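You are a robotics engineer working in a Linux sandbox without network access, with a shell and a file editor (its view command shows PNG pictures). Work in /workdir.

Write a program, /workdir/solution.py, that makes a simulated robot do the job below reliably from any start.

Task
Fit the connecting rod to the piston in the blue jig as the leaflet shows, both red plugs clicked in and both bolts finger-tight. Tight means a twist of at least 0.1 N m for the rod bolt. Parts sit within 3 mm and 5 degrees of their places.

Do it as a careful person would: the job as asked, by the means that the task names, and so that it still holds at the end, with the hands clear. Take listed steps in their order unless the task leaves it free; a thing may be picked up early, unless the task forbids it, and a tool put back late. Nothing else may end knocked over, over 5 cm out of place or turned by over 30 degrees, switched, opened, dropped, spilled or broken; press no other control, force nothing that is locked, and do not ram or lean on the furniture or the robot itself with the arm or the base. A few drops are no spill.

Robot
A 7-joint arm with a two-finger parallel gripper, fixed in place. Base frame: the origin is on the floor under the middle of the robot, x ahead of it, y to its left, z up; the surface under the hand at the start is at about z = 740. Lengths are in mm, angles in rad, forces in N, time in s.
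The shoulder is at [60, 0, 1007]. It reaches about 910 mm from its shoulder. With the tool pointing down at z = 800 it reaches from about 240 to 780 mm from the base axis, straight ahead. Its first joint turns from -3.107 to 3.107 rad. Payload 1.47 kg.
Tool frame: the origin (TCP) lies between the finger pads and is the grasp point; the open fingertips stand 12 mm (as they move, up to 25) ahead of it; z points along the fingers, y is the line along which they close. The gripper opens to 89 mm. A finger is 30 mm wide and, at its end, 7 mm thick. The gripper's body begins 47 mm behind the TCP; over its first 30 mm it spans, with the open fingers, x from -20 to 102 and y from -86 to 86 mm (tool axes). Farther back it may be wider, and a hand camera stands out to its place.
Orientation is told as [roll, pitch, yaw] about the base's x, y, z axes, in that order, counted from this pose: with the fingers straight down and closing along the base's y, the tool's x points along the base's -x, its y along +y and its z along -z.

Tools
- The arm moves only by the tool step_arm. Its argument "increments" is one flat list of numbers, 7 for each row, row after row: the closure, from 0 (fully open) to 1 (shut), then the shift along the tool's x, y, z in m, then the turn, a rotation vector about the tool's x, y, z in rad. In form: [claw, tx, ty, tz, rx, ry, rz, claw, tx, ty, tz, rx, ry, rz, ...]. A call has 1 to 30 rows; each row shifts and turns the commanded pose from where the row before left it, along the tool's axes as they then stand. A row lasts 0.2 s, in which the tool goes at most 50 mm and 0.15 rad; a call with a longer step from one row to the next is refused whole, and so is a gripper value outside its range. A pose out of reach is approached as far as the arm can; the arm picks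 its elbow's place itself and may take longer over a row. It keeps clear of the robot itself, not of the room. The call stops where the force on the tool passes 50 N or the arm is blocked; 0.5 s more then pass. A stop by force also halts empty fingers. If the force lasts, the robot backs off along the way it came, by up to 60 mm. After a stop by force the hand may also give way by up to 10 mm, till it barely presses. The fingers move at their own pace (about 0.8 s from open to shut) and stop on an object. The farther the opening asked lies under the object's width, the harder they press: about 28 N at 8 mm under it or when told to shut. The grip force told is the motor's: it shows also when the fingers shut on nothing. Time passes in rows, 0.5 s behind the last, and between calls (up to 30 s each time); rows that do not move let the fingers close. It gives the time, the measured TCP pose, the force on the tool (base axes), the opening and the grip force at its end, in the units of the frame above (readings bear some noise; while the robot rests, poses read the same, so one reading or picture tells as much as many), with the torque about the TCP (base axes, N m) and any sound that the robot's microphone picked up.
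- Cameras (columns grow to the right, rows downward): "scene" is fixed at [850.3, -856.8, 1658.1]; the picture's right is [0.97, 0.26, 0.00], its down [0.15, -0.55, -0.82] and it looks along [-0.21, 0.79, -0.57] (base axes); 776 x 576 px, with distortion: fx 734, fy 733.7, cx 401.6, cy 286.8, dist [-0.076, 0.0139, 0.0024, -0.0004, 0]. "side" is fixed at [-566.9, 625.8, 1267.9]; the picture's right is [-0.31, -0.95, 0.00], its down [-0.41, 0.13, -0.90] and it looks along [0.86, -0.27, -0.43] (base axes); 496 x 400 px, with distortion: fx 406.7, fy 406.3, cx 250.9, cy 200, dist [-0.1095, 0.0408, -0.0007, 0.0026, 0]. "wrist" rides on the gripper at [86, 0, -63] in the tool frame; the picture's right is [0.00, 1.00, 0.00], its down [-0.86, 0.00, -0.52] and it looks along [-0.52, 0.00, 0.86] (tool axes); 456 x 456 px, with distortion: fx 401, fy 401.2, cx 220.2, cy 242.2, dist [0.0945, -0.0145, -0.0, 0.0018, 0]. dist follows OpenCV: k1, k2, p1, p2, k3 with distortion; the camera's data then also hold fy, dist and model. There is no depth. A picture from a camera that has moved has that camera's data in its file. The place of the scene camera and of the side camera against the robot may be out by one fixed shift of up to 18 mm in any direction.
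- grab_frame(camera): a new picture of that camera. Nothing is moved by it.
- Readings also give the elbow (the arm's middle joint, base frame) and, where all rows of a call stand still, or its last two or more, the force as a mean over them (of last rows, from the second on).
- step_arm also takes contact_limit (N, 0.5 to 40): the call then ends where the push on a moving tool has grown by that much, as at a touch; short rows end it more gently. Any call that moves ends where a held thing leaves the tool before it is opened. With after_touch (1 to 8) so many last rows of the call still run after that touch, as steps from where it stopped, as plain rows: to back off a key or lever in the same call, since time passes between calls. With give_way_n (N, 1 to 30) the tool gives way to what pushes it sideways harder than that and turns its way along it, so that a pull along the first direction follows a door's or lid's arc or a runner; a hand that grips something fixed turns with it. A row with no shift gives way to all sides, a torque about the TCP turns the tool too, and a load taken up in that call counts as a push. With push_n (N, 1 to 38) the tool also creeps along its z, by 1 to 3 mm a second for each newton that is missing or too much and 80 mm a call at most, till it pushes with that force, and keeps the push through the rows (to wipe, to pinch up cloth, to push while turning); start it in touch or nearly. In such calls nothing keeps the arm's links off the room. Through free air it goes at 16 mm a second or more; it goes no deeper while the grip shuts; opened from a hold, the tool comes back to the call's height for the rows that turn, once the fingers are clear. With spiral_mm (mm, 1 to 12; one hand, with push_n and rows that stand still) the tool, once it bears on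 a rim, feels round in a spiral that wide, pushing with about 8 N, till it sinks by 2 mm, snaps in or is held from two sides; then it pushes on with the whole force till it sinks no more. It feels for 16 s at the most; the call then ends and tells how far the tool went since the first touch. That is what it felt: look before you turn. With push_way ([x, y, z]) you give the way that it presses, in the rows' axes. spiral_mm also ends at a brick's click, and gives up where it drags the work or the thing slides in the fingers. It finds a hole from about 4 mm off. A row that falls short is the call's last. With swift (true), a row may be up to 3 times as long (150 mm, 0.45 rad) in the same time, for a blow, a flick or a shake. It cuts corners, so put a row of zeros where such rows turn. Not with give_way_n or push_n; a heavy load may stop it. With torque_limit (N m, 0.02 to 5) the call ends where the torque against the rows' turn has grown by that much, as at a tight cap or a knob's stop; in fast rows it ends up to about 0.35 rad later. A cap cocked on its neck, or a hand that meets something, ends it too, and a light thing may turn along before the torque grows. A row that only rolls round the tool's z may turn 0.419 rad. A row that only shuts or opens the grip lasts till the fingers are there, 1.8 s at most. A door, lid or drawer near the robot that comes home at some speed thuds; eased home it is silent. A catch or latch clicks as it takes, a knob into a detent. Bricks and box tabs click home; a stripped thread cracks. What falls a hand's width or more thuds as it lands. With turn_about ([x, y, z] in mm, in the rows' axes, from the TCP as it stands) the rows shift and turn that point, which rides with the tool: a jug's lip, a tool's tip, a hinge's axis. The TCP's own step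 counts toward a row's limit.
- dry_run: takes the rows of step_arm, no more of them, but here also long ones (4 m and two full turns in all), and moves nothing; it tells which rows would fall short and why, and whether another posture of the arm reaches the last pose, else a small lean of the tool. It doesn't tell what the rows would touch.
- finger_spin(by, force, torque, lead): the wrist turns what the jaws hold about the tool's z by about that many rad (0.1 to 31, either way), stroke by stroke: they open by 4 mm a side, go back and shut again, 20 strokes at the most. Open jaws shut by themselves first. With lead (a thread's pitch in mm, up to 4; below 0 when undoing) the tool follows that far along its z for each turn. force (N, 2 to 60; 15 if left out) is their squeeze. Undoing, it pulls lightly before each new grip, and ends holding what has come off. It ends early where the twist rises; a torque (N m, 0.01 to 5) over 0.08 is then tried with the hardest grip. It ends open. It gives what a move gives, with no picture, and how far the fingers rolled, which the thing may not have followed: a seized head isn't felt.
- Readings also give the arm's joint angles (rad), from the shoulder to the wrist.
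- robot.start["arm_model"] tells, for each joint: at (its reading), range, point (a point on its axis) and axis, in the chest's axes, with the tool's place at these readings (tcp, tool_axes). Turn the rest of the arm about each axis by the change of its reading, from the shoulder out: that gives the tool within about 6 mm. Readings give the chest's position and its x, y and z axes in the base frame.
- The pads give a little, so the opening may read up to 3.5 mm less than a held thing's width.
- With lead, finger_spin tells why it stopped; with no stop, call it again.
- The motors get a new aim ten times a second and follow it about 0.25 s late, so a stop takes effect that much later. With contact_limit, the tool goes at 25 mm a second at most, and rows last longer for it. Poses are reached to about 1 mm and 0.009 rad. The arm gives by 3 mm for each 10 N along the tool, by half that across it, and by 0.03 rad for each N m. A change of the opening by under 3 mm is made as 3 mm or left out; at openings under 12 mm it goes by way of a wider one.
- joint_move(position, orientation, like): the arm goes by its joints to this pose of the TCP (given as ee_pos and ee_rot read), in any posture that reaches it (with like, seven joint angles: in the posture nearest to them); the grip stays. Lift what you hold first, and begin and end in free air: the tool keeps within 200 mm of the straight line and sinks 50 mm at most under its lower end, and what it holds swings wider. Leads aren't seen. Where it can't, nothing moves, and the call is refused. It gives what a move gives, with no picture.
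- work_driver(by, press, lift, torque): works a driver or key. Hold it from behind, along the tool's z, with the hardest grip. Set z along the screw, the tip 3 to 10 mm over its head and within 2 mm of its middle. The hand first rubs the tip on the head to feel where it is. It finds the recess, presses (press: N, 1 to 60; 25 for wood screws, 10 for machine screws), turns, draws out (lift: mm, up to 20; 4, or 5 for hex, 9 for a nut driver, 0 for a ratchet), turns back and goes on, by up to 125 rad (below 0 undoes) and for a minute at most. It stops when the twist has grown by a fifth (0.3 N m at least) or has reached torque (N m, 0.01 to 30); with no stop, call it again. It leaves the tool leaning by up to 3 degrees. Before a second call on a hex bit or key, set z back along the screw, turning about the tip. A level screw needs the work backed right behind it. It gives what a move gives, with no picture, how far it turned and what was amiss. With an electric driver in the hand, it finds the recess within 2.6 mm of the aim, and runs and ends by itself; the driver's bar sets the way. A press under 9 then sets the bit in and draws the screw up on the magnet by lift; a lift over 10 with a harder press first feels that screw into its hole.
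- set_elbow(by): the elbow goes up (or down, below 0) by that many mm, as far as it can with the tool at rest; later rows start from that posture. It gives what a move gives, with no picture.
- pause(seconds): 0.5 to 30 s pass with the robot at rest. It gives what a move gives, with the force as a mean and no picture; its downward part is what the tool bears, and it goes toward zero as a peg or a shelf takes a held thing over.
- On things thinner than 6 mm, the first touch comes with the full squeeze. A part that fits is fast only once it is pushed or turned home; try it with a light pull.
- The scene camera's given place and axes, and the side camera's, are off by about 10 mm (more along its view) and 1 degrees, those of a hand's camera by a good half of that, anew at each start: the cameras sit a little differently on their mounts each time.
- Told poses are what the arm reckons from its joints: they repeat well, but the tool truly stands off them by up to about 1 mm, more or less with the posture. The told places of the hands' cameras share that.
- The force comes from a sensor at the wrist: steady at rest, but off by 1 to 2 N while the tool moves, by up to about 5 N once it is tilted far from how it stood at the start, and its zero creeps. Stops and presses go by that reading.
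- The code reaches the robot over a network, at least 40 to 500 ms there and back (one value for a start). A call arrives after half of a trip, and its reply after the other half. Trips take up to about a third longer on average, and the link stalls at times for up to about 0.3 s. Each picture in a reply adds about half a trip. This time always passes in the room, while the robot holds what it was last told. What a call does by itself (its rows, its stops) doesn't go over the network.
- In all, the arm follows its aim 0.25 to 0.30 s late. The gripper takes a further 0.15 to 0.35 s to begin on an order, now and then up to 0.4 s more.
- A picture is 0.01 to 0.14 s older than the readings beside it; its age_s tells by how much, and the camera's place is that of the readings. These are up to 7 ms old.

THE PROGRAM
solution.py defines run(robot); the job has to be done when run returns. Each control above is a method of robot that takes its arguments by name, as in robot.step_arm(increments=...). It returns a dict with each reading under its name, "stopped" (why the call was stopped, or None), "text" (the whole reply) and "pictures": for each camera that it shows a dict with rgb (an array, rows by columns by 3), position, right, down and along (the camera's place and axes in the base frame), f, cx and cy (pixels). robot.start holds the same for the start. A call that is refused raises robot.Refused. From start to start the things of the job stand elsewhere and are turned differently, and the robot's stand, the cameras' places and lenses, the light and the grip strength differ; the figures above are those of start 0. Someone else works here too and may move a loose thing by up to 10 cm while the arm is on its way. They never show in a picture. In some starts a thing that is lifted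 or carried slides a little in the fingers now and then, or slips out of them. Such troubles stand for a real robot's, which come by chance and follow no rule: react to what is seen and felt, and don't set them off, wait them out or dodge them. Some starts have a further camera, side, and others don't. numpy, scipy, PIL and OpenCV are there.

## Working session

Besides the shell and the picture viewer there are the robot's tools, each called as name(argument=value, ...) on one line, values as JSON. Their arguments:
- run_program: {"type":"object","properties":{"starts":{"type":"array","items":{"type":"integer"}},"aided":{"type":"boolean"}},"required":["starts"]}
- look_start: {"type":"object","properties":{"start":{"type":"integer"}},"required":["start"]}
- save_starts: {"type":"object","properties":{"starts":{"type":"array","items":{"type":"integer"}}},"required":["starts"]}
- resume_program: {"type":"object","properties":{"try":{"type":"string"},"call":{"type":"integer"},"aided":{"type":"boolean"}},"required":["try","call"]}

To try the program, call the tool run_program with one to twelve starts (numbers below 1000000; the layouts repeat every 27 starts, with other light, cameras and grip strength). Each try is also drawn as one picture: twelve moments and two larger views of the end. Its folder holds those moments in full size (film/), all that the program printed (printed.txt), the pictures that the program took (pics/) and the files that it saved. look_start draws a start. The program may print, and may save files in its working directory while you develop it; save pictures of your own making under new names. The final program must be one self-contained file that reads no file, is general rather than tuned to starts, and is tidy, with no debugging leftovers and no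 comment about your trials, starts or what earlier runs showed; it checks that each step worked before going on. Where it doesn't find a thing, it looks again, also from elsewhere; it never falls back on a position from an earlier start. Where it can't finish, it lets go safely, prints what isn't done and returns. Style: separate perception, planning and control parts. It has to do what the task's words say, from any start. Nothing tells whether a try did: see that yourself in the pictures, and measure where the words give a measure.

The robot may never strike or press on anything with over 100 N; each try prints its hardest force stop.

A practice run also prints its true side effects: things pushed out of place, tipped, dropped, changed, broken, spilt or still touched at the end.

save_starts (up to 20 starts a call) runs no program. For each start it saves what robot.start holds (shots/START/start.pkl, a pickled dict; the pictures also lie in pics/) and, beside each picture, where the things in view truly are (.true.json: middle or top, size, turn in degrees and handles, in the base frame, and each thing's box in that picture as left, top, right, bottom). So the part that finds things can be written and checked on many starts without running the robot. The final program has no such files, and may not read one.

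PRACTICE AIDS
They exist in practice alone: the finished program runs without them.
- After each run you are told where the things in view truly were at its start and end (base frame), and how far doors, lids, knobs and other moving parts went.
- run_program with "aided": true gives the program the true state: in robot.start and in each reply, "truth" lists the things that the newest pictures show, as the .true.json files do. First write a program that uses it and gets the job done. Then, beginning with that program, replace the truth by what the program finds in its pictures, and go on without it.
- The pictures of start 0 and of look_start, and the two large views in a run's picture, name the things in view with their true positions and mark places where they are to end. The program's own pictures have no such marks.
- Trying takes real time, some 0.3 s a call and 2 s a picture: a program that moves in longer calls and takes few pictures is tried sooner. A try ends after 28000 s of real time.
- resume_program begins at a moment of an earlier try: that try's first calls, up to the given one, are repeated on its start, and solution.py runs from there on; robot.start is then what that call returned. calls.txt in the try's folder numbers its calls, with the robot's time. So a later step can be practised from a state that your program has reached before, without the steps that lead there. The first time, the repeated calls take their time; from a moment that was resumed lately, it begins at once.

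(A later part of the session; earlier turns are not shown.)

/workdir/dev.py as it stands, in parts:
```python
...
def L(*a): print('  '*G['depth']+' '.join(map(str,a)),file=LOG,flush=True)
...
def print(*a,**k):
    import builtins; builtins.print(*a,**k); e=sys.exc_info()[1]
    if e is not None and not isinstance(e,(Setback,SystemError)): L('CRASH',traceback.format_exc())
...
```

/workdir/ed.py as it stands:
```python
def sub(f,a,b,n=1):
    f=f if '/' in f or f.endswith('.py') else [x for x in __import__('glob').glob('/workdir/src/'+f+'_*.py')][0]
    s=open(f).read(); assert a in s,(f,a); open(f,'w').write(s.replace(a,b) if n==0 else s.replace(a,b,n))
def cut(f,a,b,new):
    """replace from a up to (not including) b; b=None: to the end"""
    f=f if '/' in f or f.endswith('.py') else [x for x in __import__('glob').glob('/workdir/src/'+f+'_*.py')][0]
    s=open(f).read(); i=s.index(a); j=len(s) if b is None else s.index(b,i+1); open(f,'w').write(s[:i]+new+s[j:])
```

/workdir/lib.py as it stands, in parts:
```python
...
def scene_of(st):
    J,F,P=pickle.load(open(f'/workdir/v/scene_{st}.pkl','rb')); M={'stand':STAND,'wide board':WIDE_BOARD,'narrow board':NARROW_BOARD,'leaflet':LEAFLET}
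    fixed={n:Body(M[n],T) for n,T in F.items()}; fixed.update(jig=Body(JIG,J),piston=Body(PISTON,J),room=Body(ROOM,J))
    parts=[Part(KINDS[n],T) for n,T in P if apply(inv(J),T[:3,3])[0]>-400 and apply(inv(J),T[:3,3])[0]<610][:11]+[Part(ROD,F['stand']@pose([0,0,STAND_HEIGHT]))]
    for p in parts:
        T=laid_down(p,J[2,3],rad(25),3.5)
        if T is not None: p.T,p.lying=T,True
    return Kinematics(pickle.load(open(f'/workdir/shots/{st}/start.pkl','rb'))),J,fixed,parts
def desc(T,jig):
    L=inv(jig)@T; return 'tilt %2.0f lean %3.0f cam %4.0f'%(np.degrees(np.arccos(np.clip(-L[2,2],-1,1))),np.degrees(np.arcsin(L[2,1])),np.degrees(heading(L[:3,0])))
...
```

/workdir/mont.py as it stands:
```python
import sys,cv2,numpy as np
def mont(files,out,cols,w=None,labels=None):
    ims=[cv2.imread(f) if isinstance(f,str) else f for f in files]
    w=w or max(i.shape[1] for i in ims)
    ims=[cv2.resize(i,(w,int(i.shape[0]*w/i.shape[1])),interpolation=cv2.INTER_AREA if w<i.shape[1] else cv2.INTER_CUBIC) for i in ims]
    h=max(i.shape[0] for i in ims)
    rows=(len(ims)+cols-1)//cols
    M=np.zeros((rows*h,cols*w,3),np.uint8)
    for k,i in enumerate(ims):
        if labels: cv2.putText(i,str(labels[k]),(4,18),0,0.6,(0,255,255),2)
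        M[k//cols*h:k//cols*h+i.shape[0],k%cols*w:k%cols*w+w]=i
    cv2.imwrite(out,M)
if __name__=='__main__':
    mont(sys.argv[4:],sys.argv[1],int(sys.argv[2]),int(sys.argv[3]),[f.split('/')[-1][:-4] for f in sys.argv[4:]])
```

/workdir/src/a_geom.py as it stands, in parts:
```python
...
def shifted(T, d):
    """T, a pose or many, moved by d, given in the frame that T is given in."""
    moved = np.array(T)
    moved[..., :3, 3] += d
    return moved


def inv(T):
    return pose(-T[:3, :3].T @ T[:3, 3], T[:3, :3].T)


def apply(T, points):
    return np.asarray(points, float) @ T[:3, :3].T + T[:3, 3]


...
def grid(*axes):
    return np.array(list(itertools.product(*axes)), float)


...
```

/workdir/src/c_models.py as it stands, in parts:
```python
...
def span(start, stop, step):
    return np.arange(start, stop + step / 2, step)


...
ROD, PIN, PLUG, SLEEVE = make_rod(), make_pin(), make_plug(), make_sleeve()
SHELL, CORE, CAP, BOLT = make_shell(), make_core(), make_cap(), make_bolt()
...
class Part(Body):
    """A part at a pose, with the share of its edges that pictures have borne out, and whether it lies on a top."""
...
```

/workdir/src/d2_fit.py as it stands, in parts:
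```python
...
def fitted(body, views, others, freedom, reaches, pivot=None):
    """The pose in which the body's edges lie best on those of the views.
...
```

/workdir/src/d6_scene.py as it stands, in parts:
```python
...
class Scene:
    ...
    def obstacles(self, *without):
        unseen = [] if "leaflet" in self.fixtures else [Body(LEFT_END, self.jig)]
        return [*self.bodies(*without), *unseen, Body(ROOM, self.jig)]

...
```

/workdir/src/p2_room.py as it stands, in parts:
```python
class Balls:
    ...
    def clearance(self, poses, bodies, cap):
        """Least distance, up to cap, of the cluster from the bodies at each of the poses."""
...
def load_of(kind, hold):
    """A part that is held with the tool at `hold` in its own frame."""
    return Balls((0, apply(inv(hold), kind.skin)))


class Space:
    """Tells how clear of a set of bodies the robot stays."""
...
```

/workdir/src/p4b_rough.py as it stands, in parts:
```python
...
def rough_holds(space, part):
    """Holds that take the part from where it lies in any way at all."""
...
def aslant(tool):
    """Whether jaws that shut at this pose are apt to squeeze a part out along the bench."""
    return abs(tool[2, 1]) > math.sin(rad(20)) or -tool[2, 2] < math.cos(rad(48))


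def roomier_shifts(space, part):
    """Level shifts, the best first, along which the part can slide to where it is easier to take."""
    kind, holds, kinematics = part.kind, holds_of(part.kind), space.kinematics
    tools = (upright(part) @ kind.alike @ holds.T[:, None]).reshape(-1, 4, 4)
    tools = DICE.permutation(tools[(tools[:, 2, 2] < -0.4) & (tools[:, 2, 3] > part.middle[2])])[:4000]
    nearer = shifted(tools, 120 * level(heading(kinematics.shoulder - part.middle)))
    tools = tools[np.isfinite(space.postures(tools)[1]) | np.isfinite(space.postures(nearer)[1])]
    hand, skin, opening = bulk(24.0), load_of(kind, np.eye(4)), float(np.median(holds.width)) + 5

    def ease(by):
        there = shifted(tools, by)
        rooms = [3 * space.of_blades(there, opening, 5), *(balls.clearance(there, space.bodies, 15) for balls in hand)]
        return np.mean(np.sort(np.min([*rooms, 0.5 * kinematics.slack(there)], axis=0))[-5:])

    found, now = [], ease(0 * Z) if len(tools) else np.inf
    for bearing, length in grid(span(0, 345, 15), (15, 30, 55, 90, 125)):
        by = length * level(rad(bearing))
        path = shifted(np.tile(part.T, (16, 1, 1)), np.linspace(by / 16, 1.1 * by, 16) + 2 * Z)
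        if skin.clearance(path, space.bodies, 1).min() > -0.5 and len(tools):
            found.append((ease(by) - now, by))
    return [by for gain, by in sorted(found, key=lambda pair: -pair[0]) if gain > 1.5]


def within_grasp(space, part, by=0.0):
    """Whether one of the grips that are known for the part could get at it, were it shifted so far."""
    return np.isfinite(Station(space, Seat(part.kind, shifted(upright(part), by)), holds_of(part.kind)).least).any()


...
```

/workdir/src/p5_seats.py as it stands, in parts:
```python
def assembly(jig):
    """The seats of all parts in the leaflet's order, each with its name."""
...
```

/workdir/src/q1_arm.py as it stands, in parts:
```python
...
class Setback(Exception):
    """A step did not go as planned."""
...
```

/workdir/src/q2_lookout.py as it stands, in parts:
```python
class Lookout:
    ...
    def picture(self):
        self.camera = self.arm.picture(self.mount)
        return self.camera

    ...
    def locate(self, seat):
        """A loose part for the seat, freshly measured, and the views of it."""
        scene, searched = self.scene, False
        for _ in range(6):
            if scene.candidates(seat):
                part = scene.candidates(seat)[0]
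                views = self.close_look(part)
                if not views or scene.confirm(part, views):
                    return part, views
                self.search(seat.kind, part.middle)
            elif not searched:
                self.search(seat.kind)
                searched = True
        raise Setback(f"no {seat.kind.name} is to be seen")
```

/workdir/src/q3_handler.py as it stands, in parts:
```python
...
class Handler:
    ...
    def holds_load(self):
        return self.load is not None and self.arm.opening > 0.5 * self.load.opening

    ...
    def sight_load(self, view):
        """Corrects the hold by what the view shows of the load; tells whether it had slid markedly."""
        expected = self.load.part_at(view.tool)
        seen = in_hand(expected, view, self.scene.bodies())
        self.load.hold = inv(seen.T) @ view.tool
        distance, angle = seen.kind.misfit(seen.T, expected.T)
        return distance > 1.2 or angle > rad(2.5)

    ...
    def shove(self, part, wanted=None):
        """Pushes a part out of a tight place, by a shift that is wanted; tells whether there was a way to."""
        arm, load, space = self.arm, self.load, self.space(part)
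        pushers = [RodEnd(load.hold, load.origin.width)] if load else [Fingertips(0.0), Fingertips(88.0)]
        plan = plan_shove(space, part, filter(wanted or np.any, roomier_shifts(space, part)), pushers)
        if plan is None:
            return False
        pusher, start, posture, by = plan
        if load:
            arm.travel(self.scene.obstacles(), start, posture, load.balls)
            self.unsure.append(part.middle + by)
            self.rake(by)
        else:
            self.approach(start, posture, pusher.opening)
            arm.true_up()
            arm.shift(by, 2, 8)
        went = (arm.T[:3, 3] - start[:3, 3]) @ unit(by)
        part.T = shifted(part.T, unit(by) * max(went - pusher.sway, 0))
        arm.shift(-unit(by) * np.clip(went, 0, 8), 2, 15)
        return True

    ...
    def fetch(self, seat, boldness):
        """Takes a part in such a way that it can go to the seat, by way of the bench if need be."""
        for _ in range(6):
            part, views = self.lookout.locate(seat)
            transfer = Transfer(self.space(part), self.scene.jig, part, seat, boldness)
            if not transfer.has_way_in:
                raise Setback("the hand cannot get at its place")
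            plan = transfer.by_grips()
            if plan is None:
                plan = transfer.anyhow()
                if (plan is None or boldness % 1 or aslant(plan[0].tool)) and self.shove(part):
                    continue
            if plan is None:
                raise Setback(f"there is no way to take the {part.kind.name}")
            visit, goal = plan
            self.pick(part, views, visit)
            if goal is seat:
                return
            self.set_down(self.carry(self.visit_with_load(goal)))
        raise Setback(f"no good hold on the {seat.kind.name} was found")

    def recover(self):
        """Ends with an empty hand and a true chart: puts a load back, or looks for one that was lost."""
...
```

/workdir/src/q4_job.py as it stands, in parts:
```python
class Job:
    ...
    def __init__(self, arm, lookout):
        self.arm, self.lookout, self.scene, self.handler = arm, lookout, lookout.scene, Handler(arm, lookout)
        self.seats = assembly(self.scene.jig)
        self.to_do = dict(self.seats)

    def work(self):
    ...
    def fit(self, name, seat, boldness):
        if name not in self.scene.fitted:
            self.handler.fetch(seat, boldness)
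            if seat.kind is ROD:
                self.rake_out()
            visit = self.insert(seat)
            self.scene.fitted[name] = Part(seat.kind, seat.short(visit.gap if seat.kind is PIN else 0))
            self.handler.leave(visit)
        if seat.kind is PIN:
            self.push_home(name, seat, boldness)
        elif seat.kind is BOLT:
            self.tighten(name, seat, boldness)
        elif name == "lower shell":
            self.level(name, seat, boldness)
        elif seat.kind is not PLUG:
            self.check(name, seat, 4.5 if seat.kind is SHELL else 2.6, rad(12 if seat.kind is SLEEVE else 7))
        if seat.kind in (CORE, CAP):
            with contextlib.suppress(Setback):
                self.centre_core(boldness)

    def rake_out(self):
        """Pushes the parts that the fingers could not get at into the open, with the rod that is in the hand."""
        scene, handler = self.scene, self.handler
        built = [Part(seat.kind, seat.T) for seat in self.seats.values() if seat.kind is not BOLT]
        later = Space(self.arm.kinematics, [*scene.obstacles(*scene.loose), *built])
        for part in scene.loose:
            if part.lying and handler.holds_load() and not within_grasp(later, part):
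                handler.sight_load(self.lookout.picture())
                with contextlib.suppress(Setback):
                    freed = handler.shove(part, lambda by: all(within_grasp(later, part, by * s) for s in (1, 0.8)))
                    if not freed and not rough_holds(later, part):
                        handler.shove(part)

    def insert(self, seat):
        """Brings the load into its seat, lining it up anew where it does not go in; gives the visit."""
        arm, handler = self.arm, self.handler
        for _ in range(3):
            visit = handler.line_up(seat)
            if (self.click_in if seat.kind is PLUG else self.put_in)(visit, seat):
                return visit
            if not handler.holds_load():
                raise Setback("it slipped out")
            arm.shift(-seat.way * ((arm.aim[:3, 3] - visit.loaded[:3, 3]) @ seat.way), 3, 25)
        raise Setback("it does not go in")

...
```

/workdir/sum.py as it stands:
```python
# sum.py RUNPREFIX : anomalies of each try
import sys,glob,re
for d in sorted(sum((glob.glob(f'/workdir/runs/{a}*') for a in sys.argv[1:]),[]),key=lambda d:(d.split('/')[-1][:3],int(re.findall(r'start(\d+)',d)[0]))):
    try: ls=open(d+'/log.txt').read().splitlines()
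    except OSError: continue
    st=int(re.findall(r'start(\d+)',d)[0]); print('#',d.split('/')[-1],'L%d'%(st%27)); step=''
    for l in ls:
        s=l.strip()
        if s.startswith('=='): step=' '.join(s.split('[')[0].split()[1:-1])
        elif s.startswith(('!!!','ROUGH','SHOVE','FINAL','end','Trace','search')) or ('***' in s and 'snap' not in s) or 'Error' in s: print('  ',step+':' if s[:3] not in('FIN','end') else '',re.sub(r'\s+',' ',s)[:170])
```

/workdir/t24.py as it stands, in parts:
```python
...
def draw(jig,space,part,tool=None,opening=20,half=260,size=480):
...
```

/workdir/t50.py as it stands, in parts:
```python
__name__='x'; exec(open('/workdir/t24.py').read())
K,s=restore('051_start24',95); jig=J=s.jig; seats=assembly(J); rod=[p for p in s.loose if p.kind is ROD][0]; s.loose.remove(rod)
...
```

```bash
cd /workdir; ls v/scene_*.pkl | wc -l; cat > t60.py <<'E'
# t60.py L.. : hard parts of each layout
exec(open('/workdir/lib.py').read())
for st in map(int,sys.argv[1:]):
    K,J,fixed,parts=scene_of(st); seats=assembly(J); built=[Part(x.kind,x.T) for x in seats.values() if x.kind is not BOLT]
    later=Space(K,[*fixed.values(),*built]); o=[]
    for p in parts:
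        if p.kind is not ROD and not within_grasp(later,p):
            t=time.time(); r=rough_holds(later,p); T=p.T@r.T if len(r) else []; up=[x for x in T if not aslant(x)]
            o.append('   %s %s z%s lying %d rough %d upright %d %s %.0fs'%(p.kind.name,apply(inv(J),p.middle).round(),(J[:3,:3].T@p.T[:3,2]).round(1),p.lying,len(r),len(up),desc((up or T)[0],J) if len(r) else '',time.time()-t))
    print('L%d'%st,len(parts),'shoulder',apply(inv(J),K.shoulder).round()[:2],'stand',apply(inv(J),fixed['stand'].T[:3,3]).round()[:2]); print('\n'.join(o),flush=True)
E
export OMP_NUM_THREADS=1 OPENBLAS_NUM_THREADS=1; (python t60.py 0 1 2 3 4 5 6 7 8 9 10 11 12 > v/h1.txt 2>&1 &); python t60.py 13 14 15 16 17 18 19 20 21 22 23 24 25 26 > v/h2.txt 2>&1; sleep 20; cat v/h1.txt v/h2.txt | grep -v '^$'
```

```text
27
Still running in the background as job /tmp/bash_jobs.1000/f519046e0b67 (pid 833).
```

```bash
cd /workdir; sleep 120; cat v/h1.txt v/h2.txt | grep -v '^$'
```

```text
L0 12 shoulder [-147. -543.] stand [160. -53.]
   bolt [-206.  147.    6.] z[-0.8 -0.6  0.1] lying 1 rough 50 upright 50 tilt 21 lean  -1 cam -107 18s
L1 12 shoulder [ -90. -576.] stand [146.  50.]
   bolt [-210.   36.   15.] z[0.7 0.7 0.1] lying 1 rough 50 upright 50 tilt 14 lean  -3 cam   50 28s
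   bolt [-256.   64.   15.] z[ 1.  -0.2  0.1] lying 1 rough 50 upright 50 tilt  5 lean   1 cam   80 23s
L2 12 shoulder [ -90. -526.] stand [152. -60.]
L3 12 shoulder [ 168. -443.] stand [160. -37.]
L4 12 shoulder [ -40. -425.] stand [148. -25.]
   bolt [-283.  123.    7.] z[0.9 0.3 0.1] lying 1 rough 50 upright 49 tilt 41 lean   0 cam  114 18s
L5 12 shoulder [ 160. -576.] stand [155.   8.]
   bolt [-157.  146.    7.] z[-0.8 -0.6  0.1] lying 1 rough 50 upright 50 tilt 34 lean   1 cam -101 17s
   bolt [81.  5.  7.] z[0.1 1.  0.1] lying 1 rough 26 upright 26 tilt  2 lean  -2 cam    2 35s
L6 12 shoulder [ -91. -576.] stand [163. -37.]
L7 12 shoulder [ 359. -376.] stand [162. -12.]
L8 12 shoulder [  10. -576.] stand [153.  20.]
   cap [400. 111.  17.] z[-0.  0.  1.] lying 1 rough 50 upright 24 tilt 24 lean -19 cam    3 13s
   sleeve [ 54. 125.   8.] z[-0.  0.  1.] lying 1 rough 0 upright 0  23s
L9 12 shoulder [ 202. -594.] stand [145.   1.]
   bolt [-307.   51.    6.] z[-0.4 -0.9  0.1] lying 1 rough 50 upright 47 tilt 40 lean   3 cam  160 20s
   bolt [138. 141.   7.] z[ 0.5 -0.9  0.1] lying 1 rough 0 upright 0  17s
L10 12 shoulder [ 271. -339.] stand [146. -38.]
   bolt [ 86. 112.   6.] z[ 0.4 -0.9  0.1] lying 1 rough 50 upright 50 tilt  0 lean  -0 cam  151 24s
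L11 12 shoulder [-148. -443.] stand [153. -48.]
   plug [-188.  -44.   25.] z[-0.9 -0.   0.4] lying 1 rough 50 upright 50 tilt  7 lean   6 cam   71 28s
   shell [481.  87.  13.] z[ 0. -0. -1.] lying 1 rough 50 upright 50 tilt 37 lean  15 cam  167 10s
   pin [-115.  132.   13.] z[-0.9 -0.5  0. ] lying 1 rough 50 upright 41 tilt 20 lean   4 cam  -71 25s
L12 12 shoulder [ -48. -494.] stand [151. -33.]
   bolt [-85.  30.   7.] z[-0.1  1.   0.1] lying 1 rough 50 upright 50 tilt  1 lean   0 cam  180 26s
   bolt [-238.  132.    6.] z[-0.7  0.7  0.1] lying 1 rough 27 upright 27 tilt 19 lean  -0 cam  -57 17s
   shell [ 65. 107.  13.] z[ 0. -0. -1.] lying 1 rough 50 upright 50 tilt 15 lean -10 cam    2 26s
L13 12 shoulder [  52. -543.] stand [152.  29.]
   sleeve [ 44. 114.   8.] z[-0. -0.  1.] lying 1 rough 0 upright 0  25s
L14 12 shoulder [ -48. -543.] stand [161. -66.]
L15 12 shoulder [ -91. -425.] stand [139. -56.]
   sleeve [ -3. 130.   8.] z[0. 0. 1.] lying 1 rough 0 upright 0  19s
L16 12 shoulder [ 260. -477.] stand [143.  47.]
   sleeve [-19. 141.   8.] z[-0.  0.  1.] lying 1 rough 31 upright 0 tilt 65 lean  -0 cam   33 18s
   bolt [82. 28.  7.] z[-0.  -1.   0.1] lying 1 rough 0 upright 0  39s
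L17 12 shoulder [-241. -476.] stand [142.  35.]
   shell [389.  95.  13.] z[-0.  0.  1.] lying 1 rough 50 upright 33 tilt 41 lean  12 cam   88 13s
   bolt [-118.  111.   15.] z[-0.5  0.9  0.1] lying 1 rough 50 upright 50 tilt 33 lean  -1 cam -144 19s
L18 12 shoulder [ 252. -544.] stand [135.  58.]
   bolt [-204.  -52.   15.] z[ 0.6 -0.8  0.1] lying 1 rough 50 upright 50 tilt  2 lean   0 cam   41 27s
   sleeve [  8. 113.   8.] z[0. 0. 1.] lying 1 rough 0 upright 0  24s
L19 12 shoulder [-290. -426.] stand [137.  24.]
   pin [-29. 105.  13.] z[-1.   0.1 -0. ] lying 1 rough 3 upright 2 tilt 17 lean -17 cam  -69 33s
   sleeve [-43. 151.   8.] z[-0.  0.  1.] lying 1 rough 29 upright 29 tilt 21 lean  -3 cam -118 20s
   shell [401.   5.  14.] z[-0.  0.  1.] lying 1 rough 50 upright 5 tilt 44 lean -20 cam  -70 12s
L20 12 shoulder [ 203. -494.] stand [155. -13.]
   sleeve [ 11. 113.   8.] z[0. 0. 1.] lying 1 rough 0 upright 0  20s
L21 12 shoulder [ -82. -443.] stand [152. -20.]
   bolt [-127.  108.    7.] z[-0.1  1.   0.1] lying 1 rough 50 upright 50 tilt 32 lean  -2 cam -131 19s
   shell [ 59. 119.  13.] z[ 0.  0. -1.] lying 1 rough 50 upright 50 tilt 17 lean   7 cam  -35 23s
L22 12 shoulder [ -47. -444.] stand [143. -56.]
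L23 12 shoulder [ -32. -544.] stand [152. -25.]
   core [135. 116.  28.] z[-1.  -0.1  0. ] lying 1 rough 50 upright 14 tilt 12 lean  -9 cam  -46 18s
L24 12 shoulder [-247. -444.] stand [142.  -7.]
   pin [-48. 124.  14.] z[-0.7  0.7  0. ] lying 1 rough 46 upright 36 tilt 44 lean   8 cam   51 27s
   shell [403. 114.  13.] z[ 0. -0.  1.] lying 1 rough 25 upright 1 tilt 30 lean   4 cam   56 12s
   bolt [-115.  147.    7.] z[-0.9 -0.3  0.1] lying 1 rough 42 upright 35 tilt 18 lean   0 cam  -71 19s
L25 12 shoulder [ 203. -493.] stand [138.  -3.]
   plug [-181.   -7.   26.] z[-0.9  0.1  0.4] lying 1 rough 50 upright 50 tilt  5 lean  -5 cam   83 25s
   bolt [-20. 137.   6.] z[-0.4 -0.9  0.1] lying 1 rough 50 upright 0 tilt 55 lean  -1 cam   28 19s
L26 12 shoulder [ 202. -494.] stand [158.  -8.]
   core [157. 127.  28.] z[-0.1  1.  -0. ] lying 1 rough 50 upright 24 tilt 25 lean  14 cam  -65 18s
   bolt [-52. 141.   7.] z[-0.9 -0.4  0.1] lying 1 rough 50 upright 35 tilt 46 lean   0 cam   54 19s
   shell [  2. 130.  13.] z[ 0. -0. -1.] lying 1 rough 4 upright 4 tilt 27 lean   5 cam  161 24s
```

```bash
cd /workdir; python sum.py 045 057_start26 | cut -c1-190 | head -90; grep -n "FINAL\|^end" runs/047*/log.txt | cut -c1-200
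```

```text
# 045_start9 L9
   rod: SHOVE bolt [-311.2 39.6 8.3] lying 0.44 None 0s
   rod: SHOVE bolt [-311.2 39.6 8.3] lying 0.44 None 0s
   rod: SHOVE bolt [144.4 129.6 8.5] lying 0.39 ('[136.3 110.6 145.6] tilt 15 lean -2 cam -37', 24.0, array([97., -0.])) 64s
   left plug: search plug [-202.2 -29.6 27.3]
   rear sleeve: *** heard: thud [c316 p61]
   rear sleeve: !!! the arm was stopped on its way (the held thing left the tool) [c316 p61]
   rear sleeve: *** heard: thud, thud [c317 p61]
   rear sleeve: search sleeve [ 90.1 -58.6 174.5]
   front sleeve: search sleeve None
   front sleeve: !!! no sleeve is to be seen [c527 p114]
    FINAL pin [2 1 0]/7;
    end [c527 p114] clock 1211 real 1754 cpu 452
# 045_start13 L13
   rod: SHOVE sleeve [ 44. 114.7 8. ] lying 0.45 None 27s
   rod: SHOVE sleeve [ 44. 114.7 8. ] lying 0.45 ('[ 50.3 103.8 142. ] tilt 18 lean 2 cam 161', 24.0, array([21., -6.])) 106s
   rear sleeve: ROUGH ('[ 59.8 108.9 36. ] tilt 7 lean 6 cam -76', 'w 16.0 op 20', 'STAGE [400. 38. 8.]') 34s
    FINAL pin [1 0 0]/71; lower shell [1 2 0]/7; core [ 2 0 -1]/3; upper shell [ 1 -2 -1]/173;
    end [c667 p123] clock 1416 real 2267 cpu 361
# 045_start15 L15
   rod: SHOVE sleeve [ -3.1 130.1 7.9] lying 0.37 ('[-46.9 101.5 124.9] tilt 37 lean 10 cam -179', 24.0, array([-97., 0.])) 83s
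   left plug: search plug [-202.1 -40.5 27.1]
   lower shell: !!! the shell cannot be brought to its place as it is held [c451 p87]
   lower shell: !!! the shell did not come up [c480 p91]
   lower shell: search shell [161.8 82.8 57.6]
   cap: *** heard: thud [c630 p124]
   cap: !!! the arm was stopped on its way (the held thing left the tool) [c630 p124]
   cap: search cap [301.3 -32.9 395.1]
    FINAL pin [-1 0 -1]/161; lower shell [-1 2 -1]/7; core [-1 0 -2]/42; upper shell [-2 -2 -2]/173;
    end [c868 p161] clock 1790 real 2627 cpu 361
# 045_start16 L16
   rod: SHOVE bolt [82. 15.1 8.2] lying 0.43 None 273s
   rod: SHOVE bolt [82. 15.1 8.2] lying 0.43 None 410s
   rod: SHOVE sleeve [-18.5 141.1 8. ] lying 0.45 ('[-43.5 108.2 133.5] tilt 30 lean -10 cam 11', 24.0, array([-36., -10.])) 256s
   pin: !!! it sticks 13 mm short of its place [c195 p42]
   lower shell: !!! the shell cannot be brought to its place as it is held [c349 p71]
   lower shell: !!! the shell cannot be brought to its place as it is held [c374 p75]
   upper shell: !!! the shell cannot be brought to its place as it is held [c503 p99]
   cap: !!! the arm was stopped on its way (the held thing left the tool) [c558 p110]
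   cap: search cap [312.7 33.8 140.7]
   rear bolt: ROUGH None 47s
   rear bolt: SHOVE bolt [81.7 14.7 8.2] lying 0.45 ('[88.4 11.3 34. ] tilt 49 lean -49 cam -4', 0.0, array([ -0., -128.])) 45s
   rear bolt: search bolt [ 81.7 -97.2 6.6]
    FINAL pin [1 0 0]/48; lower shell [1 2 0]/8; core [ 1 0 -1]/91; upper shell [ 0 -2 -1]/172;
    end [c846 p156] clock 2131 real 3797 cpu 1272
# 045_start18 L18
   rod: SHOVE bolt [-196.4 -61.5 16.1] lying 0.48 ('[-171.2 -131.7 151.7] tilt 20 lean 0 cam 86', 24.0, array([-21., 6.])) 492s
   rod: SHOVE sleeve [ 7.3 113.1 7.9] lying 0.41 ('[ 71.9 110.7 149.4] tilt 19 lean 13 cam -68', 24.0, array([-50., 0.])) 109s
    FINAL pin [0 0 0]/4; lower shell [0 2 0]/10; core [ 0 0 -1]/24; upper shell [-1 -2 -2]/170;
    end [c677 p127] clock 1372 real 2751 cpu 778
# 057_start26 L26
   rod: SHOVE core [157. 127.4 27.9] lying 0.39 ('[183.5 104. 126.2] tilt 37 lean 24 cam -59', 24.0, array([97., -0.])) 60s
   rod: SHOVE bolt [-63.3 136. 8.3] lying 0.41 None 217s
   rod: SHOVE shell [ 2. 130.1 26.3] lying 0.45 None 6s
   rod: search None [254. 127.2 27.9]
   lower shell: ROUGH ('[ 37. 108.2 33.1] tilt 27 lean 4 cam 160', 'w 24.0 op 28', 'STAGE [380. -67. 26.4]') 28s
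   lower shell: !!! the hand met something on its way to the shell [c370 p80]
   lower shell: search None [ 1.8 130.3 13.2]
   lower shell: ROUGH ('[ 36.8 109. 40.8] tilt 29 lean -1 cam 151', 'w 28.0 op 32', 'STAGE [380. -67. 26.4]') 27s
   lower shell: SHOVE shell [ 1.7 130.2 26.5] lying 0.55 ('[-49.2 134.3 30.7] tilt 51 lean -41 cam -87', 0.0, array([26., -7.])) 25s
   lower shell: ROUGH ('[ 37.5 112.6 37.2] tilt 25 lean 23 cam -84', 'w 36.0 op 40', 'STAGE [380. -67. 26.4]') 29s
   lower shell: SHOVE shell [ 21.6 128.4 26.4] lying 0.50 ('[ 25.5 129.3 58.7] tilt 40 lean 40 cam -107', 88.0, array([-15., -4.])) 53s
   lower shell: ROUGH None 26s
   lower shell: SHOVE shell [ 14.4 130.5 26.4] lying 0.52 ('[ 53.7 115.6 32.9] tilt 22 lean 5 cam 166', 0.0, array([-16., -9.])) 79s
   lower shell: search shell [ 1.4 123.1 13.2]
   lower shell: ROUGH None 24s
   lower shell: SHOVE shell [ 12. 126.8 26.4] lying 0.49 ('[-24.1 107.3 37.1] tilt 40 lean -38 cam -75', 0.0, array([15., -0.])) 23s
   lower shell: ROUGH None 24s
   lower shell: SHOVE shell [ 16.6 127.7 26.4] lying 0.48 ('[ 62. 109.2 34.5] tilt 23 lean 0 cam -6', 0.0, array([-33., -9.])) 72s
   lower shell: search shell [-13. 119.8 13.2]
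   lower shell: ROUGH None 25s
   lower shell: SHOVE shell [ 4.4 129. 26.4] lying 0.53 ('[-39.8 112.1 29.9] tilt 53 lean 5 cam 29', 0.0, array([ 9., -16.])) 23s
   lower shell: !!! no good hold on the shell was found [c576 p114]
   lower shell: search shell [ 12.1 115.5 13.2]
   lower shell: ROUGH None 25s
   lower shell: SHOVE shell [ 5.8 124.1 26.4] lying 0.56 ('[-29.7 110.1 37.5] tilt 41 lean -39 cam -72', 0.0, array([16., -4.])) 26s
   lower shell: ROUGH None 27s
   lower shell: SHOVE shell [ 7.8 120.2 26.4] lying 0.51 ('[ 45.9 109.7 31.4] tilt 27 lean 1 cam -8', 0.0, array([-26., -7.])) 26s
   lower shell: search shell [-15.9 113.8 13.3]
   lower shell: ROUGH None 26s
   lower shell: SHOVE shell [ -1.2 120.8 26.5] lying 0.52 ('[-40.7 105.1 29.6] tilt 58 lean 9 cam 34', 0.0, array([18., -5.])) 28s
   lower shell: ROUGH None 29s
   lower shell: SHOVE shell [ 4.1 119.4 26.4] lying 0.46 ('[-35.2 131.1 32. ] tilt 52 lean -36 cam -99', 0.0, array([18., -0.])) 28s
   lower shell: ROUGH None 26s
   lower shell: SHOVE shell [ 10.5 118.8 26.4] lying 0.48 ('[ -6.8 124.1 59.9] tilt 62 lean -60 cam -70', 88.0, array([15., -4.])) 60s
   lower shell: ROUGH ('[ 34. 105.6 35. ] tilt 30 lean -15 cam 6', 'w 28.0 op 32', 'STAGE [380. -67. 26.4]') 29s
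   lower shell: !!! the jaws did not close on the shell as they should [c761 p144]
   lower shell: ROUGH ('[ 47. 104.7 27.5] tilt 5 lean 5 cam -105', 'w 84.0 op 88', 'STAGE [ -80. -127. 26.4]') 33s
   lower shell: SHOVE shell [ 17.8 129.4 26.4] lying 0.33 None 161s
   lower shell: !!! the shell slipped out [c797 p148]
96:FINAL pin [0 0 0]/3; lower shell [0 0 0]/1; core [ 0  0 -1]/33; upper shell [ 0  0 -1]/179;
97:end [c653 p54] clock 1333 real 923 cpu 31
```

```bash
cd /workdir; ls runs/045_start9 runs/057_start24; grep -n -B8 -A6 "left the tool" runs/045_start9/log.txt | cut -c1-170; grep -n -B8 -A6 "left the tool" runs/057_start24/log.txt | cut -c1-170; sed -n 312,320p runs/045_start9/calls.txt | cut -c1-250; sed -n 365,372p runs/057_start24/calls.txt | cut -c1-250
```

```text
runs/045_start9:
calls.txt
film
film.png
log.txt
pics
printed.txt
shots.pkl
solution.py
state_146.pkl
state_184.pkl
state_219.pkl
state_290.pkl
state_384.pkl
state_424.pkl
state_94.pkl

runs/057_start24:
calls.txt
film
film.png
log.txt
pics
printed.txt
shots.pkl
solution.py
state_139.pkl
state_250.pkl
state_283.pkl
state_313.pkl
state_350.pkl
state_437.pkl
state_98.pkl
58-  *** heard: snap [c286 p57]
59-  advanced short -0.6 [-59.6 -20.9  72.8] F[-7.7  2.1 -1.4] op 15.5  [c286 p57]
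60-  left [-55.5 -59.3  95.3] F[-0.8 -0.1 -0.2] op 23.8  [c290 p57]
61-== rear sleeve 0.0 [c290 p57] clock 632 real 1046 cpu 194
62-  confirm True sleeve [ 115.4 -103.8    8. ] lying 0.57 by 0.5 mm 0.0 deg [c303 p59]
63-  plan ('[ 115.4 -103.8   33.9] tilt 0 lean 0 cam 120', 'w 12.0 op 25', '') 2s
64-  picked op 11.9 refit 0.1 mm 0.3 deg [c314 p61]
65-  *** heard: thud [c316 p61]
66:  !!! the arm was stopped on its way (the held thing left the tool) [c316 p61]
67:recover [ 88.1 -58.3 200.3] F[-1.  -0.7 -0.7] op 0.0 the held thing left the tool; the commanded p [c316 p61]
68-*** heard: thud, thud [c317 p61]
69-search sleeve [ 90.1 -58.6 174.5]
70-    confirm True core [217.2   4.5  30.8] z[-0.93 -0.25 -0.27] 0.56 by 0.3 mm 0.6 deg [c337 p67]
71-  review 6 new:  doubts [[276.0, -100.0], [258.0, -103.0], [-60.0, -73.0], [60.0, -73.0], [240.0, -139.0], [291.0, -106.0], [225.0, -52.0], [-114.0, -79.0]] lacking ['
72-  review 3 new:  doubts [[279.0, -103.0], [261.0, -106.0], [186.0, -52.0], [198.0, -40.0], [285.0, -88.0]] lacking ['sleeve'] 14s [c348 p70]
73-  review 3 new:  doubts [[279.0, -103.0], [261.0, -103.0], [186.0, -49.0], [318.0, -172.0], [165.0, -64.0], [273.0, -88.0], [288.0, -172.0], [294.0, -97.0]] lacking ['
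85-  pads 0.52 [-0.1 -0.1] 0.0 deg true [0. 1. 0.] tilt 0 p68
86-  left [  0.9  35.4 268.1] F[-0.4  0.4 -0.2] op 19.6  [c342 p68]
87-  check 0.54 [ 0.9 -0.7  0.3] r[ 0.5  0.4 -0. ] true [0. 1. 0.] tilt 0 [c350 p70]
88-== front sleeve 0.0 [c350 p70] clock 890 real 1356 cpu 394
89-  confirm True sleeve [ -62.  -159.3    7.7] lying 0.56 by 0.7 mm 0.0 deg [c358 p72]
90-  plan ('[ -62.  -159.4   33.6] tilt 0 lean 0 cam 120', 'w 12.0 op 25', '') 2s
91-  picked op 12.1 refit 0.3 mm 0.0 deg [c368 p74]
92-  *** heard: thud [c369 p74]
93:  !!! the arm was stopped on its way (the held thing left the tool) [c369 p74]
94:recover [-15.7 -79.6 217.3] F[0.1 0.1 0.5] op 0.0 the held thing left the tool; the commanded p [c369 p74]
95-*** heard: thud, thud, thud, thud [c370 p74]
96-search sleeve [-14.2 -76.5 190.6]
97-    confirm True core [  90.4 -116.8   27.8] lying 0.51 by 0.4 mm 0.1 deg [c392 p80]
98-  review 6 new:  doubts [[-195.0, -40.0], [-210.0, -34.0], [-180.0, -46.0], [195.0, -52.0], [189.0, 8.0], [192.0, -10.0], [120.0, -118.0], [84.0, 5.0], [60.0, -73.0], 
99-  review 3 new:  doubts [[-210.0, -40.0], [-192.0, -40.0], [-204.0, -25.0], [-129.0, -109.0], [-87.0, -7.0], [-129.0, -88.0], [-228.0, -82.0], [-123.0, 23.0], [-126.0,
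100-  review 3 new:  doubts [[-210.0, -37.0], [-192.0, -40.0], [-321.0, -61.0], [-204.0, -52.0], [-309.0, -49.0], [-228.0, -82.0]] lacking ['sleeve'] 9s [c414 p86]
312 681.7 s step_arm
313 684.7 s step_arm
314 689.6 s step_arm
315 690.9 s joint_move
316 692.4 s step_arm
317 694.3 s joint_move
318 695.3 s step_arm
319 695.4 s grab_frame
320 697.6 s joint_move
365 933.4 s step_arm
366 933.9 s grab_frame
367 935.8 s step_arm
368 939.0 s step_arm
369 941.5 s joint_move
370 943.1 s step_arm
371 945.7 s joint_move
372 947.0 s step_arm
```

```bash
cd /workdir; cat > t61.py <<'E'
# t61.py L,x,y .. : map of where a part would be within grasp (green) / not (magenta); small = path blocked
__name__='x'; exec(open('/workdir/t24.py').read())
ims=[]
for a in sys.argv[1:]:
    st,x,y=map(int,a.split(',')); K,J,fixed,parts=scene_of(st); seats=assembly(J); built=[Part(x.kind,x.T) for x in seats.values() if x.kind is not BOLT]
    part=min(parts,key=lambda p:np.linalg.norm(apply(inv(J),p.middle)[:2]-(x,y))); others=[p for p in parts if p is not part and p.kind is not ROD]
    later=Space(K,[*fixed.values(),*built]); space=Space(K,[*fixed.values(),*others])
    im=draw(J,space,part,half=230,size=460)[:460].copy(); im=cv2.resize(im,None,fx=1.5,fy=1.5); c=apply(inv(J),part.middle); skin=load_of(part.kind,np.eye(4))
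    for dx,yy in grid(span(-200,200,25),span(50,150,20)):
        by=np.array([dx,yy-c[1],0])@J[:3,:3].T
        if skin.clearance(shifted(part.T,by+2*Z)[None],later.bodies,1)[0]>-.5:
            cv2.circle(im,(int(1.5*(dx+230)),int(1.5*(230-yy))),4,(0,200,0) if within_grasp(later,part,by) else (255,0,255),-1)
    ims.append(im[60:480])
cv2.imwrite('v/a.png',np.vstack([np.hstack(ims[i:i+2]) for i in range(0,len(ims),2)]))
E
export OMP_NUM_THREADS=1 OPENBLAS_NUM_THREADS=1; time python t61.py 26,2,130 25,-20,137 9,138,141 24,403,114
```

```text
real	0m32.163s
user	0m30.924s
sys	0m1.205s
```

View /workdir/v/a.png

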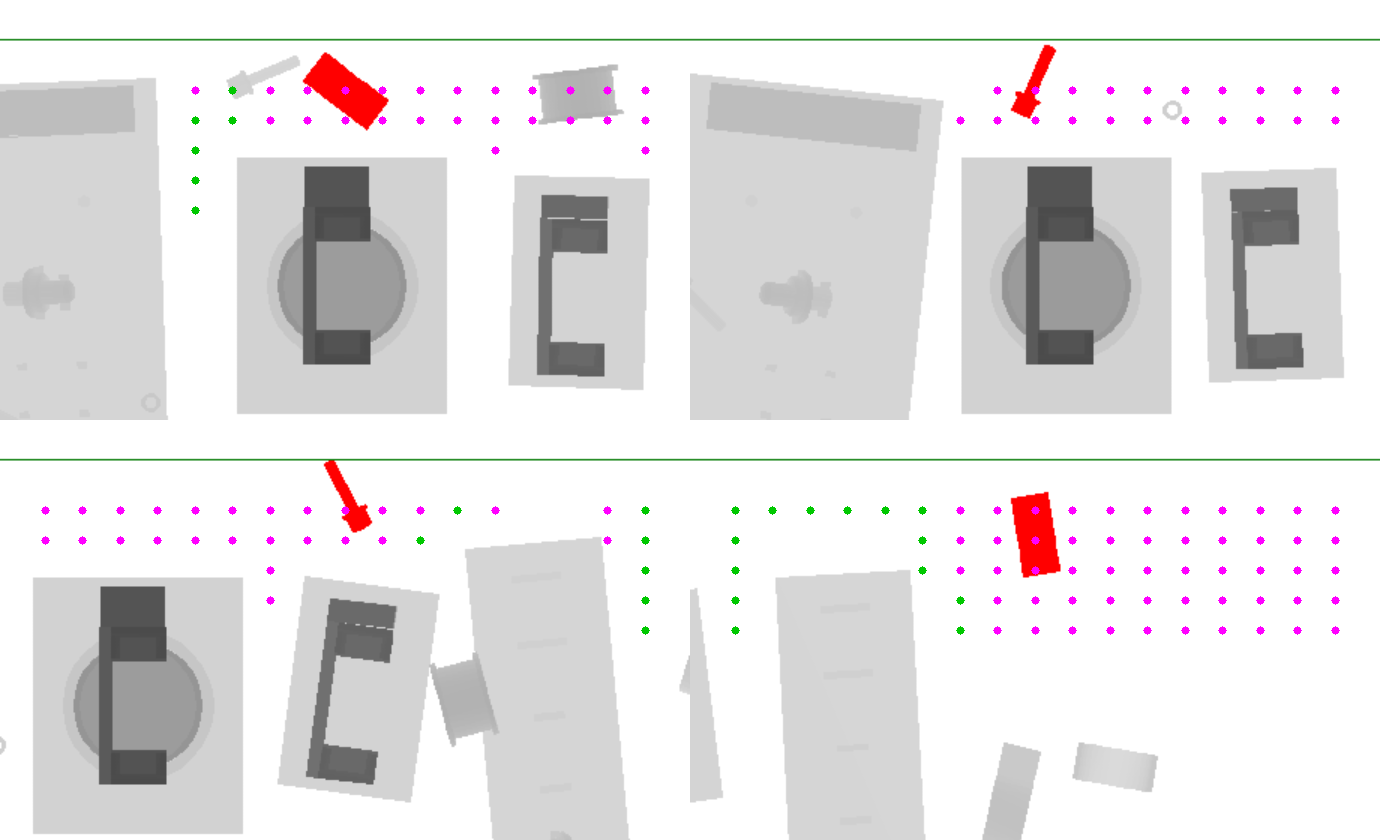

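```bash
cd /workdir; cp -r src old/src_057; cat ed.py; cat > /tmp/e1.py <<'E'
from ed import *
sub('/workdir/src/p4b_rough.py','''def roomier_shifts(space, part):''','''def upright_holds(space, part):
    """How many of the best rough holds on the part are not aslant."""
    holds = rough_holds(space, part)
    return sum(not aslant(tool) for tool in part.T @ holds.T) if len(holds) else 0


def roomier_shifts(space, part):''')
cut('q4','    def rake_out(self):','    def insert(self, seat):','''    def space_ahead(self):
        """The room that the hand will have when the parts are fitted."""
        built = [Part(seat.kind, seat.T) for seat in self.seats.values() if seat.kind is not BOLT]
        return Space(self.arm.kinematics, [*self.scene.obstacles(*self.scene.loose, *self.scene.fitted.values()), *built])

    def rake_out(self):
        """Pushes the parts that the fingers could not get at into the open, with the rod that is in the hand."""
        handler, ahead, self.raked = self.handler, self.space_ahead(), []
        for part in self.scene.loose:
            if not part.lying or not handler.holds_load() or within_grasp(ahead, part):
                continue
            handy = upright_holds(ahead, part) >= 30
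            if handy and part.kind.lathed:
                continue
            handler.sight_load(self.lookout.picture())
            with contextlib.suppress(Setback):
                if (handler.shove(part, lambda by: within_grasp(ahead, part, by) and within_grasp(ahead, part, 0.8 * by))
                        or not handy and handler.shove(part)):
                    self.raked.append(part.kind)

    def check_raking(self):
        """Looks where the raked parts went; if one is still out of grasp, the rod has to come out again."""
        self.handler.recover()
        ahead = self.space_ahead()
        for part in self.scene.loose:
            if part.kind in self.raked and not within_grasp(ahead, part) and upright_holds(ahead, part) < 8:
                self.scene.loose.append(self.scene.fitted.pop("rod"))
                raise Setback(f"it is needed once more, to rake the {part.kind.name} out")

''')
sub('q4','''        if seat.kind in (CORE, CAP):
            with''','''        if seat.kind is ROD and boldness < 1.5:
            self.check_raking()
        if seat.kind in (CORE, CAP):
            with''')
sub('q4','''        self.to_do = dict(self.seats)
''','''        self.to_do, self.raked = dict(self.seats), []
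''')
sub('q3','''        """Pushes a part out of a tight place, by a shift that is wanted; tells whether there was a way to."""''','''        """Pushes a part out of a tight place, by a shift that is wanted; tells whether there was a way to."""''')
sub('q3','''        for _ in range(6):
            part, views = self.lookout.locate(seat)
''','''        onward = 0 * Z
        for _ in range(6):
            part, views = self.lookout.locate(seat)
''')
sub('q3','''                if (plan is None or boldness % 1 or aslant(plan[0].tool)) and self.shove(part):
                    continue
''','''                doubtful, before = plan is None or boldness % 1 or aslant(plan[0].tool), part.middle
                if doubtful and self.shove(part, lambda by: by @ onward >= 0):
                    onward = part.middle - before
                    continue
''')
E
python /tmp/e1.py 2>&1 || (cd /workdir; PYTHONPATH=/workdir python /tmp/e1.py); grep -n "class Body" -A16 src/b_mesh.py; grep -n "class Part" -A14 src/*.py | cut -c1-150; grep -n "def upright" -A10 src/*.py | cut -c1-170; cat src/d5_parts.py
```

```text
def sub(f,a,b,n=1):
    f=f if '/' in f or f.endswith('.py') else [x for x in __import__('glob').glob('/workdir/src/'+f+'_*.py')][0]
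    s=open(f).read(); assert a in s,(f,a); open(f,'w').write(s.replace(a,b) if n==0 else s.replace(a,b,n))
def cut(f,a,b,new):
    """replace from a up to (not including) b; b=None: to the end"""
    f=f if '/' in f or f.endswith('.py') else [x for x in __import__('glob').glob('/workdir/src/'+f+'_*.py')][0]
    s=open(f).read(); i=s.index(a); j=len(s) if b is None else s.index(b,i+1); open(f,'w').write(s[:i]+new+s[j:])
153:class Body:
154-    """A mesh at a pose."""
155-
156-    def __init__(self, mesh, T):
157-        self.mesh, self.T = mesh, T
158-
159-    @property
160-    def middle(self):
161-        return apply(self.T, self.mesh.middle)
162-
163-
src/c_models.py:225:class Part(Body):
src/c_models.py-226-    """A part at a pose, with the share of its edges that pictures have borne out, and whether it lies on a top."""
src/c_models.py-227-
src/c_models.py-228-    def __init__(self, kind, T, share=0.0, lying=False):
src/c_models.py-229-        super().__init__(kind.mesh, T)
src/c_models.py-230-        self.kind, self.share, self.lying, self.length = kind, share, lying, 0.0
src/c_models.py-231-
src/c_models.py-232-
src/c_models.py-233-def fingertip(opening):
src/c_models.py-234-    """How far the fingertips stand ahead of the TCP."""
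src/c_models.py-235-    return math.sqrt(55 ** 2 - (opening / 2 - 9) ** 2) - 30
src/c_models.py-236-
src/c_models.py-237-
src/c_models.py-238-PAD_GIVE = 2.6
src/c_models.py-239-FINGER = Mesh([prism([(0, -50), (22, -50), (12.5, -43), (12.5, -18), (7.2, -17), (7.2, 0), (0, 0)], -15.4, 15.4)])
src/d2_fit.py:69:def upright(part):
src/d2_fit.py-70-    """The part's pose, turned about its own axis, if it has one, till its x points up or ahead."""
src/d2_fit.py-71-    if not part.kind.lathed:
src/d2_fit.py-72-        return part.T
src/d2_fit.py-73-    axis = part.T[:3, 2]
src/d2_fit.py-74-    return pose(part.T[:3, 3], frame_from(axis, np.cross(axis, Z) if abs(axis[2]) < 0.9 else Y))
src/d2_fit.py-75-
src/d2_fit.py-76-
src/d2_fit.py-77-def best_fit(kind, starts, views, others, freedom, reaches=(10, 5, 3, 2), pivot=None):
src/d2_fit.py-78-    """The part, fitted from each of the starting poses, that the views bear out best."""
src/d2_fit.py-79-    parts = []
--
src/p4b_rough.py:120:def upright_holds(space, part):
src/p4b_rough.py-121-    """How many of the best rough holds on the part are not aslant."""
src/p4b_rough.py-122-    holds = rough_holds(space, part)
src/p4b_rough.py-123-    return sum(not aslant(tool) for tool in part.T @ holds.T) if len(holds) else 0
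src/p4b_rough.py-124-
src/p4b_rough.py-125-
src/p4b_rough.py-126-def roomier_shifts(space, part):
src/p4b_rough.py-127-    """Level shifts, the best first, along which the part can slide to where it is easier to take."""
src/p4b_rough.py-128-    kind, holds, kinematics = part.kind, holds_of(part.kind), space.kinematics
src/p4b_rough.py-129-    tools = (upright(part) @ kind.alike @ holds.T[:, None]).reshape(-1, 4, 4)
src/p4b_rough.py-130-    tools = DICE.permutation(tools[(tools[:, 2, 2] < -0.4) & (tools[:, 2, 3] > part.middle[2])])[:4000]
def stir_of(chart, clues):
    """Where on the chart the views agree that something unknown lies, from 0 to 1."""
    disc, stirs = cv2.getStructuringElement(cv2.MORPH_ELLIPSE, (15, 15)), []
    for clue in clues:
        colourful = np.maximum(likeness(clue.tints, "red", 0.3), likeness(clue.tints, "yellow", 0.3))
        stir = np.maximum(clue.edges.max(0), colourful)
        stirs.append(cv2.GaussianBlur(cv2.morphologyEx(stir, cv2.MORPH_CLOSE, disc), (0, 0), 2))
    views, masks = [clue.view for clue in clues], [clue.open for clue in clues]
    found = []
    for height in (6, 15, 26):
        layers = chart.layers(views, stirs, masks, height)
        found.append(middle_values(layers, 0.25) * (np.isfinite(layers).sum(0) > 1))
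    return cv2.GaussianBlur(np.max(found, axis=0), (0, 0), 1)


def colour_error(part, clues):
    """How far the middle tint of the pixels that the part would cover is from its own."""
    tints = np.concatenate([clue.tints[clue.view.silhouette([part]) & clue.open] for clue in clues])
    return np.linalg.norm(np.median(tints, axis=0) - TINTS[part.kind.colour]) if len(tints) else 0.0


def shows_colour(clues, spot, colour):
    around = (spot + grid(span(-14, 14, 2), span(-14, 14, 2), [12]))[None]
    shares = [np.mean(likeness(sample(clue.tints, clue.view.project(around)), colour, 0.3) > 0.6) for clue in clues]
    return np.median(shares) > 0.04


def convincing(kind):
    """The share of its edges that has to show, for a part to be believed.

    Its colour may speak for it, and of a sleeve often little but the bore stands out from the bench.
    """
    return 0.33 if kind.colour == "grey" and kind is not SLEEVE else 0.27


def credible(part, others, jig, lacking):
    """Whether a part that has just been found is likely to be real: the odder it lies, the better it has to show."""
    skin = apply(part.T, part.kind.skin)
    sunk = min(body.mesh.distance(apply(inv(body.T), skin), 5).min() for body in others)
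    odd = not part.lying and part.kind.colour not in ("red", "yellow")
    return (-2.5 < sunk < 3 and in_box(apply(inv(jig), part.middle)[:2], *BENCH)
            and part.share > convincing(part.kind) + 0.07 * odd + 0.15 * (lacking[part.kind] <= 0))


def recognise(spot, clues, others, floors, jig, lacking):
    """The part that best explains the clues near the spot, lying on or between the floors; or None."""
    views, guesses = [clue.view for clue in clues], []
    for kind in STOCK:
        if (kind is not ROD or lacking[ROD] > 0) and shows_colour(clues, spot, kind.colour):
            reach, step = (56, 4) if kind is ROD else (min(kind.mesh.radius, 36), 2)
            shifts = grid(span(-reach, reach, step), span(-reach, reach, step), floors)
            shifts = shifts[np.hypot(*shifts[:, :2].T) <= reach]
            found = [best_shift(Part(kind, shifted(T, spot)), clues[:4], others, shifts) for T in kind.lies]
            guesses += [(support, Part(kind, T)) for support, T in sorted(found, key=lambda guess: -guess[0])[:3]]
    parts = [measured(part, views, others, jig[2, 3], (6, 4, 2, 2))
             for _, part in sorted(guesses, key=lambda guess: -guess[0])[:9]]
    parts = [part for part in parts if credible(part, others, jig, lacking) and colour_error(part, clues) < 0.3]
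    return max(parts, key=lambda part: (part.share - 0.24) * part.length, default=None)


def find_parts(chart, views, white, solid, flat, lacking):
    """The parts that the views show besides the known bodies, and the spots that stay unexplained.

    Faint traces are followed only while parts are lacking.
    """
    clues = {view: Clues(view, white, solid, flat) for view in views}
    stir, found, doubts = stir_of(chart, list(clues.values())), [], []
    lacking = collections.Counter(lacking)
    while stir.max() > (0.3 if +lacking else 0.55) and len(doubts) < (14 if +lacking else 3):
        spot, others = chart.points[np.unravel_index(np.argmax(stir), stir.shape)], [*solid, *flat, *found]
        stir[np.linalg.norm(chart.points - spot, axis=2) < 16] = 0
        near = [clues[view] for view in nearest_views(views, spot + 12 * Z, others, 6)]
        raised = any(body.mesh.distance(apply(inv(body.T), spot + 6 * Z), 40) < 40
                     for body in flat if body.mesh is not BENCH_TOP)
        floors = (0, 4, 8, 11.5) if raised else (0,)
        part = recognise(spot, near, others, floors, chart.jig, lacking) if len(near) > 1 else None
        if part is None:
            doubts.append(spot)
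            continue
        found.append(part)
        lacking[part.kind] -= 1
        for height in (5, 15, 26):
            stir[part.mesh.distance(apply(inv(part.T), chart.points + height * Z), 20) < 18] = 0
        for clue in clues.values():
            clue.explain(part)
    return found, doubts
```

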